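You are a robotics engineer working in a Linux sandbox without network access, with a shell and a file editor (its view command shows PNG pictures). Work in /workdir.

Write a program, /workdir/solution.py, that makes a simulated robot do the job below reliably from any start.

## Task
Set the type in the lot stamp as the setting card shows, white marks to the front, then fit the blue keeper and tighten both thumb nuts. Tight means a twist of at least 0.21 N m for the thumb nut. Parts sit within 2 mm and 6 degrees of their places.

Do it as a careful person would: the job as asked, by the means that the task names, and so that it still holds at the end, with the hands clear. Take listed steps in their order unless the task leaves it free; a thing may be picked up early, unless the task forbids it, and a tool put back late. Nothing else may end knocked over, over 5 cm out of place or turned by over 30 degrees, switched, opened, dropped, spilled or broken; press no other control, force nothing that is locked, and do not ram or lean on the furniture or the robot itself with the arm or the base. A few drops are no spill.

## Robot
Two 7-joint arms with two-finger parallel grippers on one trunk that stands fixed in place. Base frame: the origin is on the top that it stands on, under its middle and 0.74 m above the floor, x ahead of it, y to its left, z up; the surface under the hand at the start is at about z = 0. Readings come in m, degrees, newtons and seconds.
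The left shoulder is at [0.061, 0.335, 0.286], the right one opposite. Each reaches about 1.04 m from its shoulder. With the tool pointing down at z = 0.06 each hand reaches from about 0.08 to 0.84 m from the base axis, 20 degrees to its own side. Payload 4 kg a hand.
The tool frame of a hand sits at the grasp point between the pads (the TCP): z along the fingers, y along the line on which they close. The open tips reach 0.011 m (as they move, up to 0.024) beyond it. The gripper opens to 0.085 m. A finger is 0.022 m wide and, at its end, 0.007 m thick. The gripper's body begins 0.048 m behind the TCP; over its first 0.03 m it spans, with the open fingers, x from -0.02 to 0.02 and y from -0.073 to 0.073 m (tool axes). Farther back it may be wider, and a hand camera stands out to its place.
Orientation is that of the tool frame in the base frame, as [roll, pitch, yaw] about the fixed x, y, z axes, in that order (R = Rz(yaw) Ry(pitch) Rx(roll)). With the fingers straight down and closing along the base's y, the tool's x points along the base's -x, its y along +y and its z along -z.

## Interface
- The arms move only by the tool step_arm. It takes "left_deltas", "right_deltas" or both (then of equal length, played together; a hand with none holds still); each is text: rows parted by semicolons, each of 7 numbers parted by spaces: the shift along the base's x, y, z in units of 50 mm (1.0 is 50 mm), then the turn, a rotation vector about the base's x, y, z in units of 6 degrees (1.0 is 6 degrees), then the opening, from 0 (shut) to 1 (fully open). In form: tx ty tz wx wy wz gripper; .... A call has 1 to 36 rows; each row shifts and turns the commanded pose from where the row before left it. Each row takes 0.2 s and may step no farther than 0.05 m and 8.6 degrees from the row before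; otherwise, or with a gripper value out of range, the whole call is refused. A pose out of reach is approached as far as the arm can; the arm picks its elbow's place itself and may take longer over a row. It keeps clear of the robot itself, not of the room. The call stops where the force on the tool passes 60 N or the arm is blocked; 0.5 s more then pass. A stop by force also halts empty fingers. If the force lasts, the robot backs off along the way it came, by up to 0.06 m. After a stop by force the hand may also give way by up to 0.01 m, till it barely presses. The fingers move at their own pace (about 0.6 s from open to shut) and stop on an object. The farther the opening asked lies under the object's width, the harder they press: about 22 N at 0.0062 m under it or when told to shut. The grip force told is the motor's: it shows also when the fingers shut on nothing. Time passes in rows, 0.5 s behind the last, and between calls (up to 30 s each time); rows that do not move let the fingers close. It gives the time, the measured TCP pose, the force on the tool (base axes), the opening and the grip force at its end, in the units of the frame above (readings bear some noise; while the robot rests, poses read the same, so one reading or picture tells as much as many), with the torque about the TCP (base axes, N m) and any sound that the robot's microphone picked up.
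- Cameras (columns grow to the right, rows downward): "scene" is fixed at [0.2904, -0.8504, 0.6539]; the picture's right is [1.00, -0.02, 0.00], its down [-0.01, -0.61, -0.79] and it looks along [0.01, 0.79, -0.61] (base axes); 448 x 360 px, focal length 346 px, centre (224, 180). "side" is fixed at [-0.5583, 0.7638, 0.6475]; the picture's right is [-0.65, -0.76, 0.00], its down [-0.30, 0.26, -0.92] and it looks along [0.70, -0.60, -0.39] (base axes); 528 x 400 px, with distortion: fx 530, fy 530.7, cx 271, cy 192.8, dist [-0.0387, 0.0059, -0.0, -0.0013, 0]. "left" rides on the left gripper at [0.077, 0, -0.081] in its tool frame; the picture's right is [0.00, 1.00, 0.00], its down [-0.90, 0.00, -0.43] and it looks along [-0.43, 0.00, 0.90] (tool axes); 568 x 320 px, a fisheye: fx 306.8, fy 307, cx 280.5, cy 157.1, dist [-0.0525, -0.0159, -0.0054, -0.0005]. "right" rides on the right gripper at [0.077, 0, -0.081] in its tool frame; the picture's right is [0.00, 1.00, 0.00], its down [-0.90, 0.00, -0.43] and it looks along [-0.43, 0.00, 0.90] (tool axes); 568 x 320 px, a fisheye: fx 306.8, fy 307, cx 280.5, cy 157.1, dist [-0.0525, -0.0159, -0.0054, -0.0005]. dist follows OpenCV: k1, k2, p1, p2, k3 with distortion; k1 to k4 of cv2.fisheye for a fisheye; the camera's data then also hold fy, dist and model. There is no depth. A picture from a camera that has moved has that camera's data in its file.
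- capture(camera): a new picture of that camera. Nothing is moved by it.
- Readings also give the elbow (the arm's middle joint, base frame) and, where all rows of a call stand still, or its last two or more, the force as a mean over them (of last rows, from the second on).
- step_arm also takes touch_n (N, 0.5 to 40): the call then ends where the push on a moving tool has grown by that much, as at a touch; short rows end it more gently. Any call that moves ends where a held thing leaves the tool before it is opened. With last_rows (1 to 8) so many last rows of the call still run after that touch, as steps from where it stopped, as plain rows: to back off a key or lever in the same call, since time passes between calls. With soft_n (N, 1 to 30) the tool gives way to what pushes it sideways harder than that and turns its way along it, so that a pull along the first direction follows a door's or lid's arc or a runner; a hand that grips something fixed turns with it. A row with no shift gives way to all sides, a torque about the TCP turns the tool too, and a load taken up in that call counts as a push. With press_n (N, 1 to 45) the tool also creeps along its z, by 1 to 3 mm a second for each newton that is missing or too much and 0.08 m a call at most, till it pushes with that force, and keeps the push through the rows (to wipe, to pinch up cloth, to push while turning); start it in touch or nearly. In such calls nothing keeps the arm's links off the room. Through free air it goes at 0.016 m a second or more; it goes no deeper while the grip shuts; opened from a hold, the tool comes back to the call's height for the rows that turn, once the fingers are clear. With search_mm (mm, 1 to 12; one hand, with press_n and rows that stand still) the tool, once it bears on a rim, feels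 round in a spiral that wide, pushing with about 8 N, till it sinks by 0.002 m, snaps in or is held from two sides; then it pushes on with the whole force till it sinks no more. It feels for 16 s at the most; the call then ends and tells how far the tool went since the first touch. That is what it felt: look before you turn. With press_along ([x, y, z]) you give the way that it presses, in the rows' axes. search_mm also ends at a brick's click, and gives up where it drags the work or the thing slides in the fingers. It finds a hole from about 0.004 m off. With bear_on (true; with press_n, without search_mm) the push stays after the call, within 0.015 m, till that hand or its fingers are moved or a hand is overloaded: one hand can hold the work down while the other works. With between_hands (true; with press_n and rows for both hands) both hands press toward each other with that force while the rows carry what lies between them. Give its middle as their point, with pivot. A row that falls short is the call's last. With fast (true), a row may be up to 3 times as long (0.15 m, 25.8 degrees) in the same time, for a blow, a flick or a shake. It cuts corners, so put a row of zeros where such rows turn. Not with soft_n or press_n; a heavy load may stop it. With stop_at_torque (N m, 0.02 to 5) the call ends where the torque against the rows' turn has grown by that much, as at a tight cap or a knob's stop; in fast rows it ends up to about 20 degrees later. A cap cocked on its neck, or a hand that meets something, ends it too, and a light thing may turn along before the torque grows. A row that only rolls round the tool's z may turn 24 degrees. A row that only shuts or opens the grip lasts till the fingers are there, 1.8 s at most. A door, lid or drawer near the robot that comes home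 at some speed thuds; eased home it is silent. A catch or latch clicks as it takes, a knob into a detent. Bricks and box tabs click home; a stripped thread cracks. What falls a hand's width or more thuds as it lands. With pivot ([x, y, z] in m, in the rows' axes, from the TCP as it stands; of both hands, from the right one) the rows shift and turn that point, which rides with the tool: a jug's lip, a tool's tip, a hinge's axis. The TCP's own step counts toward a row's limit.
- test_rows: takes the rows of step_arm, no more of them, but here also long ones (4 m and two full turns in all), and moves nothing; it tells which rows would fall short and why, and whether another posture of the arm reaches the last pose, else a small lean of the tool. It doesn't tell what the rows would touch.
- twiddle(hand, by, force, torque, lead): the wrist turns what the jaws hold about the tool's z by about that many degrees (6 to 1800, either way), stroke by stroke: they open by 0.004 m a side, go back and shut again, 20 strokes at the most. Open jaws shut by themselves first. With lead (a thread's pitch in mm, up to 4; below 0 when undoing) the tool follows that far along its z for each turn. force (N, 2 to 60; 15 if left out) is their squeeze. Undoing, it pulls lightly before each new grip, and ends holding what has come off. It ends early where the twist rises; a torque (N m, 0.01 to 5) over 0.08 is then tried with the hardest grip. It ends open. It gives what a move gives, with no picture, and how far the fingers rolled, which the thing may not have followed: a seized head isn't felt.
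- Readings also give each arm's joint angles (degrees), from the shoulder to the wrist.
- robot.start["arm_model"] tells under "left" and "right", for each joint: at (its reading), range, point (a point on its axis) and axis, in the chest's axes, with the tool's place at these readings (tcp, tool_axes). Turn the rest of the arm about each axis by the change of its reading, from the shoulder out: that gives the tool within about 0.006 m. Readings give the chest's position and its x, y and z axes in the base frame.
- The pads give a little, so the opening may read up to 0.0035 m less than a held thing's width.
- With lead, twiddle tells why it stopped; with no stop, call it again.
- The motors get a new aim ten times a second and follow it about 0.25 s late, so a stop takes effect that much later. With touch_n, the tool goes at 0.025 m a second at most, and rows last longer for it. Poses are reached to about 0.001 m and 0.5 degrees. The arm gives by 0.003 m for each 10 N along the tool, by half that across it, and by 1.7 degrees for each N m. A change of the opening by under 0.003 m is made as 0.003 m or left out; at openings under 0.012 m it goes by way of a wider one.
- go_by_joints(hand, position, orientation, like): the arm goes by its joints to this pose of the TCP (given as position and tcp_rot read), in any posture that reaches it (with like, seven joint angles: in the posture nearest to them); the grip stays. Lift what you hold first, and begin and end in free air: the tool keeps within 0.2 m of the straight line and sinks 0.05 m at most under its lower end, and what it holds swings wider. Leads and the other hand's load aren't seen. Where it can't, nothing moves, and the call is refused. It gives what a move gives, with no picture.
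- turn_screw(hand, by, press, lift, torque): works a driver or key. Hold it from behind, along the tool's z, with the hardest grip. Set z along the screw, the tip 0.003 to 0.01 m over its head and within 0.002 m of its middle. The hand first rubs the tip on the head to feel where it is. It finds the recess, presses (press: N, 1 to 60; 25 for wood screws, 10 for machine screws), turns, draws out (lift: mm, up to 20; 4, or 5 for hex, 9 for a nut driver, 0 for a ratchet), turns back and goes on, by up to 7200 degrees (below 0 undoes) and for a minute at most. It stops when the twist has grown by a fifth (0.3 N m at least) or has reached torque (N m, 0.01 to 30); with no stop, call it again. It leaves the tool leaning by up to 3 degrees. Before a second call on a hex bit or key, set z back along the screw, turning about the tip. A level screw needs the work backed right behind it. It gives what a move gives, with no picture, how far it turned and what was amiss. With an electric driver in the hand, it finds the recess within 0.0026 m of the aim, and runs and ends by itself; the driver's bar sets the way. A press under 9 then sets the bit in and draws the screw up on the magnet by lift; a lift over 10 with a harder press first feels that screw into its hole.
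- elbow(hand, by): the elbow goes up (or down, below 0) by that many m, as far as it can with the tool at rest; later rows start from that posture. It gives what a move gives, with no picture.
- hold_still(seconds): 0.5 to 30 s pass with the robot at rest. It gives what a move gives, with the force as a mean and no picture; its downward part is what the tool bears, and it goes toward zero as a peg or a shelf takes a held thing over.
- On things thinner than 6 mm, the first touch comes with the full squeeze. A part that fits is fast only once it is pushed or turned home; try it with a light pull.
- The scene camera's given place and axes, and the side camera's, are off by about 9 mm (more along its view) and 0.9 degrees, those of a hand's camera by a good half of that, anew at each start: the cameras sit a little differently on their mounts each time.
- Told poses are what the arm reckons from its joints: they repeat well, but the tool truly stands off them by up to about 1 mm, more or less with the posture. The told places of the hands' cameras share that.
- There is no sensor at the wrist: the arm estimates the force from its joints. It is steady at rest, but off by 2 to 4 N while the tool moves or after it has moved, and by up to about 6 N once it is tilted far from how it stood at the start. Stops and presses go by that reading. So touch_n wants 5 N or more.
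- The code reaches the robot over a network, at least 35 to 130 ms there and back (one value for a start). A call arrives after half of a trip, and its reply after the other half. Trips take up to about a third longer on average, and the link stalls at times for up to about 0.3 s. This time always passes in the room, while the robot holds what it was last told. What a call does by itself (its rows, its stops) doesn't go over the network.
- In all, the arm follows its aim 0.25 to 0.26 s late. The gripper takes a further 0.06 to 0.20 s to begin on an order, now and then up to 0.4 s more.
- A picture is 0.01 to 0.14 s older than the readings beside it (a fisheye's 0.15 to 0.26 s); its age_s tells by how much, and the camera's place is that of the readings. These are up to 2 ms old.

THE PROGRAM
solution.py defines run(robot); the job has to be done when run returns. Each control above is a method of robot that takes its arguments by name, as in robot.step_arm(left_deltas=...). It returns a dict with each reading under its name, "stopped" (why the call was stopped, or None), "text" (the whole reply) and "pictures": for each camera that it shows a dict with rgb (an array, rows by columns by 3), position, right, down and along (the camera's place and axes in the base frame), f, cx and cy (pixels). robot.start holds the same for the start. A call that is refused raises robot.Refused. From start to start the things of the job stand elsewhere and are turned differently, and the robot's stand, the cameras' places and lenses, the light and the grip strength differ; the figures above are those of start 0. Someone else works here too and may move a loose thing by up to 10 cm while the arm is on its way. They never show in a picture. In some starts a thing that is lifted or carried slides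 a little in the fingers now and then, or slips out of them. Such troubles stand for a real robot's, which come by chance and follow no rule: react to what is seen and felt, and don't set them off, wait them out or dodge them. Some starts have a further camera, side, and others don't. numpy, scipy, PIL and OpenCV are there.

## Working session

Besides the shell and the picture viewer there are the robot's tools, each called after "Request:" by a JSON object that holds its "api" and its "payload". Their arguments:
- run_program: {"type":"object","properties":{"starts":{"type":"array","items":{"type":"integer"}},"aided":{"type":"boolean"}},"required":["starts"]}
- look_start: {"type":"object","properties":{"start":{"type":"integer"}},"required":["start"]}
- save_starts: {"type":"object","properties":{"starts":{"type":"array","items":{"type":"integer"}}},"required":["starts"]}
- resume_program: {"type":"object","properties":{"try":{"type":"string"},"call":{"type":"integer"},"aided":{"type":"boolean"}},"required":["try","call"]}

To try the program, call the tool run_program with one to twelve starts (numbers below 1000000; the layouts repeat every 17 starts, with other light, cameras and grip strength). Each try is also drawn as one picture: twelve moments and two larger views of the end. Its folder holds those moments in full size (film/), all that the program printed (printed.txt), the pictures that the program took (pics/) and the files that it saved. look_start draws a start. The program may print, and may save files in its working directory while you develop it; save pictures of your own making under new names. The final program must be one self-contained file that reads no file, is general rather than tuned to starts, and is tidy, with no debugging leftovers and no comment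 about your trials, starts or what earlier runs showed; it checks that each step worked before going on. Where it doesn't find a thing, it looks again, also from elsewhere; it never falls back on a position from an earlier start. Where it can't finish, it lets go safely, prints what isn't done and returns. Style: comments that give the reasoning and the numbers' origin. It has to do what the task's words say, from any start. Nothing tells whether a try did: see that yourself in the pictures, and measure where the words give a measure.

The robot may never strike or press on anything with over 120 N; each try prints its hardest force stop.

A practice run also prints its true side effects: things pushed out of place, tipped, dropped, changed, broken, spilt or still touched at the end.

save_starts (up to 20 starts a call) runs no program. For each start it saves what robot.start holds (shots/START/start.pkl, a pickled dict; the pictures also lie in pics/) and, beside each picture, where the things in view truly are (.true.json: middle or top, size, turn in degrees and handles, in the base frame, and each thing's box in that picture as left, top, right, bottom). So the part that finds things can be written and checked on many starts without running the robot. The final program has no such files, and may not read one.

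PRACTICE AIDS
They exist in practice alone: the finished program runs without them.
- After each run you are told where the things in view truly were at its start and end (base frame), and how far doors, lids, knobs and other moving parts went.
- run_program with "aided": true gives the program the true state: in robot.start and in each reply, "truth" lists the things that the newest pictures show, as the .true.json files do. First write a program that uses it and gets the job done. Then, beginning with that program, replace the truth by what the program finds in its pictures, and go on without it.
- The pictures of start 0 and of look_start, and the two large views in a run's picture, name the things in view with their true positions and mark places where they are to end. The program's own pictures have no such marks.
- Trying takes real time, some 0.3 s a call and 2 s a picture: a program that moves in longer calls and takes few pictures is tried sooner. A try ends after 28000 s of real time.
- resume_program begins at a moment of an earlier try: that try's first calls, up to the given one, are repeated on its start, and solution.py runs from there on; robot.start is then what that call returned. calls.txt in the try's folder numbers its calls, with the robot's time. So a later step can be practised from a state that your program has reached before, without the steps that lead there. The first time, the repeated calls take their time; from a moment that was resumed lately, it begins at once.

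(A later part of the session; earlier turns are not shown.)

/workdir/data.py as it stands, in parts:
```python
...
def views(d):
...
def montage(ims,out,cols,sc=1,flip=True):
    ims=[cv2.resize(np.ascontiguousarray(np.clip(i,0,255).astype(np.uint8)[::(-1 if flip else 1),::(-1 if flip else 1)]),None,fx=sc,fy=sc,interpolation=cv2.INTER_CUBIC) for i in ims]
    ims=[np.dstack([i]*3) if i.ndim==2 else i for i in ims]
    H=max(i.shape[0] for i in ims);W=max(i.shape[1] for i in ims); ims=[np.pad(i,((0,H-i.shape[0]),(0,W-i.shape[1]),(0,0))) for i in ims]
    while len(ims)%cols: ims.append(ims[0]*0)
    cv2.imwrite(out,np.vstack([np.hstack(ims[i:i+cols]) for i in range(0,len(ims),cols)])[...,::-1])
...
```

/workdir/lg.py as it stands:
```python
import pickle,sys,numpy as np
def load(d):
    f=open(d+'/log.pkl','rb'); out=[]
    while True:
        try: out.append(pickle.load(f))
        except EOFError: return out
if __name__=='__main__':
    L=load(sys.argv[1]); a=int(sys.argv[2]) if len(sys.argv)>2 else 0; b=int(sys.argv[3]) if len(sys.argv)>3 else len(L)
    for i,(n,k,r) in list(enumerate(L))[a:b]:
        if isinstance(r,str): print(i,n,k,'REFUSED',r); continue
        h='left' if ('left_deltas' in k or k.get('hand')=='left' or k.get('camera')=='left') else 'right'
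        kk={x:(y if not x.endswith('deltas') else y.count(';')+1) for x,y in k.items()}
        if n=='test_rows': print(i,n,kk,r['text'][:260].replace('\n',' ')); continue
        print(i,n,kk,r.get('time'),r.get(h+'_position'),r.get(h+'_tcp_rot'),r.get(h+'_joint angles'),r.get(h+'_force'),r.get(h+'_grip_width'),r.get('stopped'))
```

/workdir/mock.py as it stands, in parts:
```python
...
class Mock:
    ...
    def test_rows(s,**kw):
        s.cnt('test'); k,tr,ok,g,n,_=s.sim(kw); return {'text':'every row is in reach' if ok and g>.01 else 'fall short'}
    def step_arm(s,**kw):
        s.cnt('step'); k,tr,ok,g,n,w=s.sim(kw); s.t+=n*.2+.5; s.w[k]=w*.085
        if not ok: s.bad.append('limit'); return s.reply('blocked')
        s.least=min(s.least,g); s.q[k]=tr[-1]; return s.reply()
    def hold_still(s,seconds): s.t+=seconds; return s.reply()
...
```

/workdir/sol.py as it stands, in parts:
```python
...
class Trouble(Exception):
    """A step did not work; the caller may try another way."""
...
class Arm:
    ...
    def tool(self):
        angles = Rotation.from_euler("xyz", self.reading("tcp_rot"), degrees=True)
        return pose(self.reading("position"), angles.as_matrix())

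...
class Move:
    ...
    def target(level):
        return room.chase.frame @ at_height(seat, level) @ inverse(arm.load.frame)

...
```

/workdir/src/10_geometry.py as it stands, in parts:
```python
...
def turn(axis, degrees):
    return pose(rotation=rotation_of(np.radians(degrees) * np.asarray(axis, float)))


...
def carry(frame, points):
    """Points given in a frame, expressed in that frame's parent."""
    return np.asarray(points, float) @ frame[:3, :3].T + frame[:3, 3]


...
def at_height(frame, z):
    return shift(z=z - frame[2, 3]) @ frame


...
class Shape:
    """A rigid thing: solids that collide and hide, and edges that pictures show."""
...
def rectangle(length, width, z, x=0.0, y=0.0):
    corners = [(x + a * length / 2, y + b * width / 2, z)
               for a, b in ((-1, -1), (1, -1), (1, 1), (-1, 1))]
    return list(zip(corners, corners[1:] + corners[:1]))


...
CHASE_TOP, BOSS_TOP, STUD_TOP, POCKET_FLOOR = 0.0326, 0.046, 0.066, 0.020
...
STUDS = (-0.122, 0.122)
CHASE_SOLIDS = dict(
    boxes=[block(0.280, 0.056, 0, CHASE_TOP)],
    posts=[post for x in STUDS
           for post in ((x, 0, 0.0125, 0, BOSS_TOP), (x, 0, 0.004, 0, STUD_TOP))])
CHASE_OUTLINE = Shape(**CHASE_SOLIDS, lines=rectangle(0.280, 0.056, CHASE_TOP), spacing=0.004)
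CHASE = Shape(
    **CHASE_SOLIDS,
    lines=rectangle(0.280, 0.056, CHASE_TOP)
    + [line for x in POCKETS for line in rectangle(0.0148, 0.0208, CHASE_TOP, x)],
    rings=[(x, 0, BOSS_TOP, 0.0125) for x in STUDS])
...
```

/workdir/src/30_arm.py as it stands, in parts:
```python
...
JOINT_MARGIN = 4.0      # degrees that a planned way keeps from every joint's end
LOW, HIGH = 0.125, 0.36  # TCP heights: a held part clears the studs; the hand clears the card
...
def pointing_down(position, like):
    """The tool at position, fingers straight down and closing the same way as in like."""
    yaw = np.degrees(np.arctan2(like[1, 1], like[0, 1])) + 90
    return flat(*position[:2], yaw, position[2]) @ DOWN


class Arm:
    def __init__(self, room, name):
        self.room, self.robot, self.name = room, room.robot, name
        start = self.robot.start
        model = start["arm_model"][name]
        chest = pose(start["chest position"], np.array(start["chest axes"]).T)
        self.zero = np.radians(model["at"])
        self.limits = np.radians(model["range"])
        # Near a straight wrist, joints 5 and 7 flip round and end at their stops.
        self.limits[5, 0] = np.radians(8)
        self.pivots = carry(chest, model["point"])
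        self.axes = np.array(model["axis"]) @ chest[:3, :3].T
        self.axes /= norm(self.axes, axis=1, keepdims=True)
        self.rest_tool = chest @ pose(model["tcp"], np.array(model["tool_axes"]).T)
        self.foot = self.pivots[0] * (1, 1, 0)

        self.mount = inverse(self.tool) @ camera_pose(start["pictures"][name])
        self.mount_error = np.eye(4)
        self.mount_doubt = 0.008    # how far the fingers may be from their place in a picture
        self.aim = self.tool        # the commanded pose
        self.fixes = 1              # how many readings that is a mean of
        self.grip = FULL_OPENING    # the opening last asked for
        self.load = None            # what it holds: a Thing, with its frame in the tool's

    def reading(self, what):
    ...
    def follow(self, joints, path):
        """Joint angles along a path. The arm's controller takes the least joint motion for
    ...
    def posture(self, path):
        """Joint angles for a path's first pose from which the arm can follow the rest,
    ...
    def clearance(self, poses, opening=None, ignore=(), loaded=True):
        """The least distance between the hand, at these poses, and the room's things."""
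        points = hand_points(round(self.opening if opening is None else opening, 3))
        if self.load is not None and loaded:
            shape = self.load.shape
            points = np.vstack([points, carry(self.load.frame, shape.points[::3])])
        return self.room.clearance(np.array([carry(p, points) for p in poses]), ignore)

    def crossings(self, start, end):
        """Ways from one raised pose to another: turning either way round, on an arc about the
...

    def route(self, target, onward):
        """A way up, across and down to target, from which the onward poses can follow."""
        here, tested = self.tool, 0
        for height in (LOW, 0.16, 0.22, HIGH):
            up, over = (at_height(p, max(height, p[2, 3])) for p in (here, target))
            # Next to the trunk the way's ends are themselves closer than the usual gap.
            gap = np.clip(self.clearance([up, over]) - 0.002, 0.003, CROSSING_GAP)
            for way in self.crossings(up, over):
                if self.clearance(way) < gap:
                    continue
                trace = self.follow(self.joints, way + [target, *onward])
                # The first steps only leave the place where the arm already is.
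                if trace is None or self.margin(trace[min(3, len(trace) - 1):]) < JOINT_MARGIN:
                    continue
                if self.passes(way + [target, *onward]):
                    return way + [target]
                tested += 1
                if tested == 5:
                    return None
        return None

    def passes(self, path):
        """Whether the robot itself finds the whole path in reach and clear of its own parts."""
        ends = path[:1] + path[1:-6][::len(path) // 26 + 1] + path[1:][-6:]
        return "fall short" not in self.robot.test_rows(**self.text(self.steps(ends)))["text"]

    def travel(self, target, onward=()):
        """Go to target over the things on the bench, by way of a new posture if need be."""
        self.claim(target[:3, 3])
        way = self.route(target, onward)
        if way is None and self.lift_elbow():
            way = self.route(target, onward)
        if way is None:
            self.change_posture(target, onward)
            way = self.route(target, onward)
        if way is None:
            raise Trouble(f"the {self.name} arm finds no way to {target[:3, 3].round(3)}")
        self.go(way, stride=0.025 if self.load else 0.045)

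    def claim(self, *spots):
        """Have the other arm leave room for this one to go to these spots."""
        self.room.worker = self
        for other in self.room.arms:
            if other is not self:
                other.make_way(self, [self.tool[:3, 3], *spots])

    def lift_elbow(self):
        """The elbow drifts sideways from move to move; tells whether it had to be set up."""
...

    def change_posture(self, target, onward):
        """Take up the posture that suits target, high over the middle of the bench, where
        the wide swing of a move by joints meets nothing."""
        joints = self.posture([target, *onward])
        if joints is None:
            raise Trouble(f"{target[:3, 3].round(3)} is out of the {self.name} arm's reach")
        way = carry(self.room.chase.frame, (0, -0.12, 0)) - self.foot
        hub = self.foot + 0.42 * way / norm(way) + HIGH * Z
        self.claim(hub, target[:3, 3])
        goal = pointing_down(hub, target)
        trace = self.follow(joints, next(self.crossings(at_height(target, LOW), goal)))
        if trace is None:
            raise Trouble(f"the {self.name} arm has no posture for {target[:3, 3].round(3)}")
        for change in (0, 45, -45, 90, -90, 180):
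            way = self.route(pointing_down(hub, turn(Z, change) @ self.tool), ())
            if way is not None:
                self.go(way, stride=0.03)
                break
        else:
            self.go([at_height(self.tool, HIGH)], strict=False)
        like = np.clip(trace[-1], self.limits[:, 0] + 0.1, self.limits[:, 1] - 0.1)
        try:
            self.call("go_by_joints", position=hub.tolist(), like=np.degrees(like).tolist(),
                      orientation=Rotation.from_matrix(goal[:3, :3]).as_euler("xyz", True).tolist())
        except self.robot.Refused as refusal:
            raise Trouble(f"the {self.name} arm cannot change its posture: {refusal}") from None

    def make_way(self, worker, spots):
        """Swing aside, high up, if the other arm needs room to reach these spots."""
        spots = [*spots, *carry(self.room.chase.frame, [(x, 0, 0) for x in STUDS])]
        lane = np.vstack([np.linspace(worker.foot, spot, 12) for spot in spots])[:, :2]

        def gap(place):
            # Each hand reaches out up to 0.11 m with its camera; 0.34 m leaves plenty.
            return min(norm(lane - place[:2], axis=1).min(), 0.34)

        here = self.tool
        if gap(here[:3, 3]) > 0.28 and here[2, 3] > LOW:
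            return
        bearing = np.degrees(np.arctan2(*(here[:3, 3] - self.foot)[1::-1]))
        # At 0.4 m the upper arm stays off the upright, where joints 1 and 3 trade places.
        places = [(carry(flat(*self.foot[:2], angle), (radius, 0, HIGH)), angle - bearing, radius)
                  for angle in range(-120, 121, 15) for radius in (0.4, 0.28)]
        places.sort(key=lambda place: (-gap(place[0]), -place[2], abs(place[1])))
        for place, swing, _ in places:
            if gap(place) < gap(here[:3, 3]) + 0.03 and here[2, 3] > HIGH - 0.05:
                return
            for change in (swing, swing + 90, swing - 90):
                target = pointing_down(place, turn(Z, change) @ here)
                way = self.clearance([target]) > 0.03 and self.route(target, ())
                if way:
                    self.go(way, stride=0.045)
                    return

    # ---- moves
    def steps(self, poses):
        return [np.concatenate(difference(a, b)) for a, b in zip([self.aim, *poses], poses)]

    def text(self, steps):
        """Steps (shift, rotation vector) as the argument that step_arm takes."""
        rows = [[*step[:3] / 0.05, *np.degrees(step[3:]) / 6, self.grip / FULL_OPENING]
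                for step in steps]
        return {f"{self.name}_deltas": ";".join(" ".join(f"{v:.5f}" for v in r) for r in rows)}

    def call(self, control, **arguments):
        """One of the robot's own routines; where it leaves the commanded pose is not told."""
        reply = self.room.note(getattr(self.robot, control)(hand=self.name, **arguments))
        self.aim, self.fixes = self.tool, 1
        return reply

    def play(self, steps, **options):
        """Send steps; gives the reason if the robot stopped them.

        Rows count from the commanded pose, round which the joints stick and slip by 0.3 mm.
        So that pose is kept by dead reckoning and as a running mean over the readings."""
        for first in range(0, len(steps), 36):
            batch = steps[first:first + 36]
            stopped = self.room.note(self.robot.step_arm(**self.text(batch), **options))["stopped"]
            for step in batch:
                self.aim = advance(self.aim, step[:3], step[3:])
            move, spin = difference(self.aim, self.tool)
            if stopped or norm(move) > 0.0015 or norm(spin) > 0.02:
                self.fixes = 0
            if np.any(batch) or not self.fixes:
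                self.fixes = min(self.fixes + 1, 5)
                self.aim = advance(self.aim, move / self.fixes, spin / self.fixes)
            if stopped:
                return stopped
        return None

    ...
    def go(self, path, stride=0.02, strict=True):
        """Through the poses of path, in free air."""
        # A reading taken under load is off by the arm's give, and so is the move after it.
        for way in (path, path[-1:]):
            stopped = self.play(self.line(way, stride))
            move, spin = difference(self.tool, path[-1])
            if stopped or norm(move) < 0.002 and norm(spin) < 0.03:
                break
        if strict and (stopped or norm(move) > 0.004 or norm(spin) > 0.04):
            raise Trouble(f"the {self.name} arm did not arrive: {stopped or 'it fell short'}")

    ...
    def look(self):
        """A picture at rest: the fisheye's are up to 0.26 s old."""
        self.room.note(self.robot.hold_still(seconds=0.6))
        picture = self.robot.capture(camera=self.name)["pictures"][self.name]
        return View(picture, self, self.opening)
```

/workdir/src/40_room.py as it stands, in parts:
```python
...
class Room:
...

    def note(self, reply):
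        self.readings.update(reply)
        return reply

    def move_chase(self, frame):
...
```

```bash
cd /workdir
python3 - <<'E'
from data import *
room,V=views('runs/021_start2')
print([(v.call,round(v.opening*1000),round(v.tool[2,3]*1000)) for v in V if v.call>100][:60])
W=[v for v in V if v.opening<.025][:12]
montage([v.rgb[90:300,190:380] for v in W],'m.png',6,1.1,flip=False)
E
```

```text
[(103, 85, 139), (107, 85, 138), (113, 29, 125), (117, 29, 49), (124, 20, 126), (127, 20, 76), (130, 20, 60), (137, 28, 124), (141, 28, 47), (148, 20, 125), (151, 20, 75), (154, 20, 59), (161, 28, 125), (165, 28, 47), (172, 20, 124), (175, 20, 74), (178, 20, 59), (184, 28, 125), (188, 28, 47), (195, 20, 124), (198, 20, 75), (201, 20, 59), (207, 28, 125), (211, 28, 40), (218, 20, 126), (221, 20, 75), (224, 20, 60), (230, 28, 125), (234, 28, 47), (241, 20, 125), (244, 20, 74), (247, 20, 59), (253, 28, 125), (257, 28, 47), (264, 20, 126), (267, 20, 74), (270, 20, 59), (276, 28, 125), (280, 28, 47), (287, 20, 125), (290, 20, 75), (293, 20, 59), (299, 28, 125), (303, 28, 47), (310, 20, 126), (313, 20, 75), (316, 20, 58), (322, 28, 124), (326, 28, 38), (333, 20, 125), (336, 20, 74), (339, 20, 58), (345, 28, 125), (349, 28, 49), (356, 20, 125), (359, 20, 77), (362, 20, 60), (368, 28, 125), (372, 28, 47), (379, 20, 125)]
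```

View /workdir/m.png

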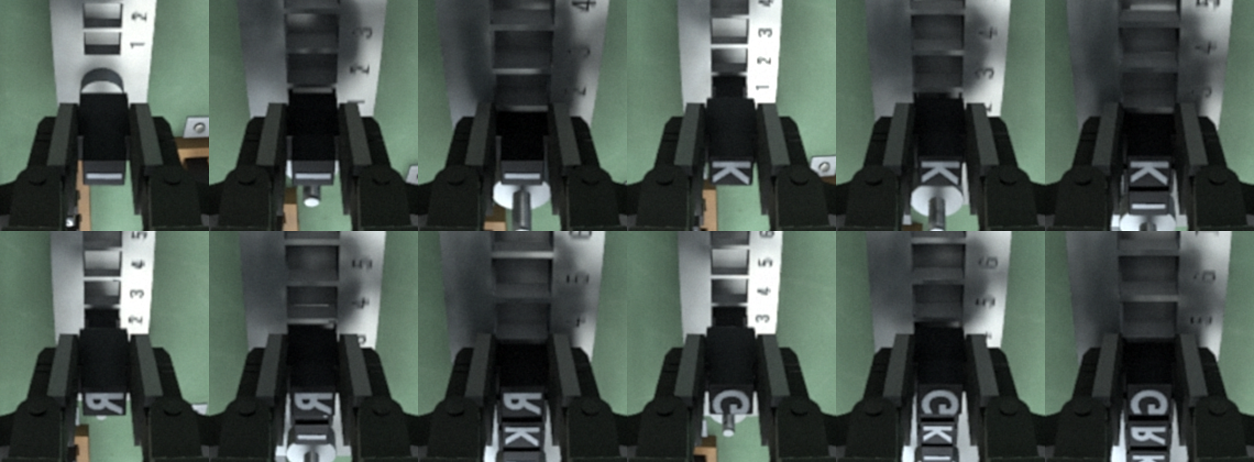

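```bash
cd /workdir && python3 - <<'E'
import re
def sub(path,a,b,n=1):
    s=open(path).read(); assert s.count(a)>=1,(path,a); open(path,'w').write(s.replace(a,b) if n==0 else s.replace(a,b,n))
# ---- geometry
g='src/10_geometry.py'
sub(g,'''CHASE_OUTLINE = Shape(**CHASE_SOLIDS, lines=rectangle(0.280, 0.056, CHASE_TOP), spacing=0.004)
''','''CHASE_OUTLINE = Shape(**CHASE_SOLIDS, lines=rectangle(0.280, 0.056, CHASE_TOP), spacing=0.004)
FULL_CHASE = Shape(**CHASE_SOLIDS, lines=rectangle(0.280, 0.056, CHASE_TOP),
                   rings=[(x, 0, *ring) for x in STUDS
                          for ring in ((BOSS_TOP, 0.0125), (STUD_TOP, 0.004))])
''')
# ---- arm
a='src/30_arm.py'
sub(a,'''        self.load = None            # what it holds: a Thing, with its frame in the tool's
''','''        self.load = None            # the part that it holds,
        self.hold = None            # and that part's frame in the tool's
        self.way_back = []          # from where it has stepped aside to
        self.dead_ends = []         # poses to which it has found no way
        self.calibrated = None      # whether its camera's true place was found, once tried
''')
sub(a,'''            shape = self.load.shape
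            points = np.vstack([points, carry(self.load.frame, shape.points[::3])])''','''            points = np.vstack([points, carry(self.hold, self.load.shape.points[::3])])''')
sub(a,'''        return "fall short" not in self.robot.test_rows(**self.text(self.steps(ends)))["text"]''','''        return "fall short" not in self.room.ask("test_rows", **self.text(self.steps(ends)))["text"]''')
sub(a,'''        way = self.route(target, onward)
        if way is None and self.lift_elbow():
            way = self.route(target, onward)
        if way is None:
            self.change_posture(target, onward)
            way = self.route(target, onward)
        if way is None:
            raise Trouble(f"the {self.name} arm finds no way to {target[:3, 3].round(3)}")
''','''        way = self.route(target, onward)
        for remedy in (self.come_back, self.lift_elbow, lambda: self.new_posture(target, onward)):
            if way is None and remedy():
                way = self.route(target, onward)
        if way is None:
            self.dead_ends.append(target)
            raise Trouble(f"the {self.name} arm finds no way to {target[:3, 3].round(3)}")
        self.way_back = []
''')
s=open(a).read()
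i=s.index('    def change_posture'); j=s.index('    def make_way')
s=s[:i]+'''    def come_back(self):
        """Retrace the way by which the arm stepped aside; tells whether there was one."""
        way, self.way_back = self.way_back, []
        if way:
            self.claim(*(step[:3, 3] for step in way[::3]))
            self.go(way, stride=0.045, strict=False)
        return bool(way)

    def new_posture(self, target, onward):
        """Take up the posture that suits target; tells whether that could be done. It is only
        done high over the middle of the bench, where the wide swing meets nothing."""
        way = carry(self.room.chase.frame, (0, -0.12, 0)) - self.foot
        hub = self.foot + 0.42 * way / norm(way) + HIGH * Z
        goal = pointing_down(hub, target)
        joints = self.posture([target, *onward])
        if joints is None:
            return False
        trace = self.follow(joints, next(self.crossings(at_height(target, LOW), goal)))
        if trace is None:
            return False
        self.claim(hub, target[:3, 3])
        ways = (self.route(pointing_down(hub, turn(Z, change) @ self.tool), (), margin)
                for margin in (JOINT_MARGIN, -15) for change in (0, 45, -45, 90, -90, 180))
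        way = next(filter(None, ways), None)
        if way is None:
            return False
        self.go(way, stride=0.03, strict=False)
        if norm(self.tool[:3, 3] - hub) > 0.08:
            return False
        like = np.clip(trace[-1], self.limits[:, 0] + 0.1, self.limits[:, 1] - 0.1)
        angles = Rotation.from_matrix(goal[:3, :3]).as_euler("xyz", degrees=True)
        stopped = self.call("go_by_joints", position=hub.tolist(), orientation=angles.tolist(),
                            like=np.degrees(like).tolist())["stopped"]
        if stopped:
            raise Trouble(f"the {self.name} arm was stopped: {stopped}")
        return True

'''+s[j:]
open(a,'w').write(s)
sub(a,'''    def route(self, target, onward):''','''    def route(self, target, onward, margin=JOINT_MARGIN):''')
sub(a,'''self.margin(trace[min(3, len(trace) - 1):]) < JOINT_MARGIN:''','''self.margin(trace[min(3, len(trace) - 1):]) < margin:''')
sub(a,'''                if way:
                    self.go(way, stride=0.045)
''','''                if way:
                    self.way_back = way[-2::-1] + self.way_back
                    self.go(way, stride=0.045)
''')
sub(a,'''        reply = self.room.note(getattr(self.robot, control)(hand=self.name, **arguments))''','''        reply = self.room.ask(control, hand=self.name, **arguments)''')
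sub(a,'''self.room.note(self.robot.step_arm(**self.text(batch), **options))["stopped"]''','''self.room.ask("step_arm", **self.text(batch), **options)["stopped"]''')
sub(a,'''        if strict and (stopped or norm(move) > 0.004 or norm(spin) > 0.04):''','''        if stopped or strict and (norm(move) > 0.004 or norm(spin) > 0.04):''')
sub(a,'''        self.room.note(self.robot.hold_still(seconds=0.6))
        picture = self.robot.capture(camera=self.name)["pictures"][self.name]''','''        self.room.ask("hold_still", seconds=0.6)
        picture = self.room.ask("capture", camera=self.name)["pictures"][self.name]''')
sub(a,'''        self.room, self.robot, self.name = room, room.robot, name
        start = self.robot.start''','''        self.room, self.name = room, name
        start = room.robot.start''')
r='src/40_room.py'
sub(r,'''    def note(self, reply):
        self.readings.update(reply)
        return reply
''','''    def ask(self, control, **arguments):
        """Call the robot and keep its newest readings."""
        try:
            reply = getattr(self.robot, control)(**arguments)
        except self.robot.Refused as refusal:
            raise Trouble(f"{control} was refused: {refusal}") from None
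        self.readings.update(reply)
        return reply
''')
E
python3 - <<'E'
import lg
L=[x for x in lg.load('/workdir/runs/021_start2') if not isinstance(x[2],str)]
for n in ('test_rows','capture'):
    r=[x for x in L if x[0]==n][3]; print(n,list(r[2].keys()),r[2]['text'][:600])
import glob
T=set()
for d in glob.glob('/workdir/runs/0[12]*/log.pkl'):
    try:
        for n,k,r in lg.load(d[:-8]):
            if isinstance(r,dict) and r.get('stopped'): T.add((n,r['stopped'][:230].split(':',1)[-1]))
            if isinstance(r,str): T.add((n,'REF '+r[:200]))
    except Exception as e: pass
for t in sorted(T): print(t)
E
cat mock.py dry.py
```

```text
test_rows ['stopped', 'text', 'every row is in reach', 'pictures'] every row is in reach
capture ['stopped', 'text', 'taken', 'pictures'] taken
('go_by_joints', ' the arm was blocked (hand on something outside); the commanded pose is now the measured one')
('go_by_joints', ' the force on the tool passed its limit at 60 N (the readings are from after the stop); the commanded pose is now the measured one')
('step_arm', " the force on the tool changed by as much as was asked; the commanded pose now lies on the row's line, as far along as the tool got")
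('twiddle', 'the twist at the wrist rose to the torque asked for')
"""Kinematic stand-in built from the published arm model, for checking plans offline."""
import numpy as np,pickle
from sol import *
import lay
class Mock:
    class Refused(Exception): pass
    def __init__(s,n):
        s.start=lay.start(n); s.R=Room(s); s.arms={a.name:a for a in s.R.arms}
        s.q={k:a.joints for k,a in s.arms.items()}; s.w={k:.085 for k in s.q}; s.t=0; s.calls={}; s.least=1; s.bad=[]
    def cnt(s,k): s.calls[k]=s.calls.get(k,0)+1
    def reply(s,stopped=None):
        r={'time':s.t,'stopped':stopped,'text':''}
        for k,a in s.arms.items():
            T,_,p=a.forward(s.q[k]); r[k+'_position']=T[:3,3].tolist(); r[k+'_tcp_rot']=Rotation.from_matrix(T[:3,:3]).as_euler('xyz',True).tolist()
            r[k+'_joint angles']=np.degrees(s.q[k]).round(2).tolist(); r[k+'_grip_width']=s.w[k]; r[k+'_elbow']=p[3]; r[k+'_force']=[0,0,0]
        return r
    def skel(s,k,q):
        T,_,p=s.arms[k].forward(q); P=[s.arms[k].foot,p[1],p[3],p[5],carry(T,(0,0,-.06))]
        return np.vstack([np.linspace(a,b,8) for a,b in zip(P,P[1:])]+[carry(T,[(.06,0,-.1)])])
    def gap(s,k,q):
        o='left' if k=='right' else 'right'
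        return norm(s.skel(k,q)[:,None]-s.skel(o,s.q[o])[None],axis=2).min()-.095
    def sim(s,kw):
        k='left' if 'left_deltas' in kw else 'right'; a=s.arms[k]; T=a.forward(s.q[k])[0]; path=[]
        for r in kw[k+'_deltas'].split(';'):
            v=np.array(r.split(),float); T=advance(T,v[:3]*.05,np.radians(v[3:6]*6)); path.append(T)
        tr=a.follow(s.q[k],path)
        ok=tr is not None and (tr>a.limits[:,0]-.1*np.eye(7)[5]).all() and (tr<a.limits[:,1]).all()
        g=min(s.gap(k,q) for q in tr[::-2]) if ok else 0
        return k,tr,ok,g,len(path),v[6]
    def test_rows(s,**kw):
        s.cnt('test'); k,tr,ok,g,n,_=s.sim(kw); return {'text':'every row is in reach' if ok and g>.01 else 'fall short'}
    def step_arm(s,**kw):
        s.cnt('step'); k,tr,ok,g,n,w=s.sim(kw); s.t+=n*.2+.5; s.w[k]=w*.085
        if not ok: s.bad.append('limit'); return s.reply('blocked')
        s.least=min(s.least,g); s.q[k]=tr[-1]; return s.reply()
    def hold_still(s,seconds): s.t+=seconds; return s.reply()
    def elbow(s,hand,by):
        s.cnt('elbow'); a=s.arms[hand]; q=s.q[hand]; T=a.forward(q)[0]
        for _ in range(60):
            _,J,p=a.forward(q); n=np.linalg.svd(J)[2][-1]
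            c=[a.follow(q+d*.05*n,[T]) for d in(1,-1)]; c=[t[-1] for t in c if t is not None and (t[-1]>a.limits[:,0]).all() and (t[-1]<a.limits[:,1]).all()]
            c=[x for x in c if a.forward(x)[2][3,2]>p[3,2]+1e-5]
            if not c: break
            q=c[0]
        s.q[hand]=q; s.t+=3; return s.reply()
    def go_by_joints(s,hand,position,like,orientation):
        s.cnt('joints'); a=s.arms[hand]; tr=a.follow(np.radians(like),[pose(position,Rotation.from_euler('xyz',orientation,True).as_matrix())])
        if tr is None: raise s.Refused('no')
        s.q[hand]=tr[-1]; s.t+=5; return s.reply()
import sys,time,numpy as np,lay
from sol import *
from mock import Mock
SEAT={}
for row,(x0,y) in zip(('12345','7CFGJ','KPR'),((-.384,-.08),(-.384,.03),(.216,.03))):
    for i,c in enumerate(row): SEAT[c]=(x0+.042*i,y)
CARDS={0:(0.568,-0.075,-85)}
def world(n):
    m=Mock(n); room=Room(m); T=lay.truths(n); C=lay.chase_of(T)
    room.chase=Thing(CHASE,C,'chase'); room.things=[room.chase]+[Thing(HOLDER,C@shift(x,y),'holder') for x,y in((-.3,-.08),(-.3,.03),(.3,.03))]
    room.things+=[Thing(TYPE,C@shift(*SEAT[c],.008),c) for c in SEAT]
    room.walls=[Thing(Shape([((-2,.33,0),(2,1,2))]),C)]
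    card=C@shift(0,.14)
    for t in T:
        F=flat(*t['centre'][:2],t['yaw'])
        if 'card' in t['name']: card=F@shift(0,-.0965)
        if 'nut' in t['name']: room.things.append(Thing(NUT,F,'nut'))
        if 'keeper' in t['name']: room.things.append(Thing(KEEPER,F,'keeper'))
        if 'spacer' in t['name']:
            if t['tilt']==90: F=F@shift(z=.01)@turn(X,90)@shift(z=-.017)
            if t['tilt']==61: F=F@shift(z=.014)@turn(Y,-61)@shift(z=-.017)
            room.things.append(Thing(SPACER,F,'_'))
    room.walls.append(Thing(CARD,card@turn(X,62)))
    room.worker=room.arms[n!=10]
    return m,room
def do(m,room,part,goals,log):
    for k in range(3):
        t=time.time(); final=True
        mv=next(direct_moves(room,part,goals),None)
        if mv is None: final=False; mv=next(detours(room,part),None)
        if mv is None: log.append(part.name+':NONE'); return
        a=mv.arm; log.append('%s:%s%d/%d%s'%(part.name,a.name[0],slant(mv.pick).round(),slant(mv.place).round(),'' if final else '*'))
        try:
            a.set_grip(.085); a.travel(overhead(mv.pick),[mv.pick]); a.set_grip(mv.grasp.width); a.go([mv.pick]); room.things.remove(part); a.load=Thing(part.shape,inverse(mv.grasp.tool))
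            a.go([overhead(mv.pick)]); a.travel(overhead(mv.place),[mv.place]); a.go([mv.place]); a.load=None; part.frame=mv.goal; room.things.append(part); a.go([overhead(mv.place)])
        except Trouble as e: log.append('TROUBLE(%s)'%e); a.load=None; return
        if time.time()-t>8: log.append('[%ds]'%(time.time()-t))
        if final: return
if __name__=='__main__':
  for n in map(int,sys.argv[1:]):
    t=time.time(); m,room=world(n); C=room.chase.frame; log=[]; done=[]
    for a in room.arms: a.go([at_height(a.tool,.36)])
    for c,x in list(zip('1KRG_3452_7P',POCKETS))+[('keeper',0),('nut',-.122),('nut',.122)]:
        p=[t for t in room.things if t.name==c and t not in done][0]; done.append(p)
        G=C@shift(x,0,{'keeper':.046,'nut':.054}.get(c,.02))
        do(m,room,p,G,log)
    print(n,' '.join(log),'|',round(m.t),m.calls,round(m.least,3),m.bad,round(time.time()-t))
```

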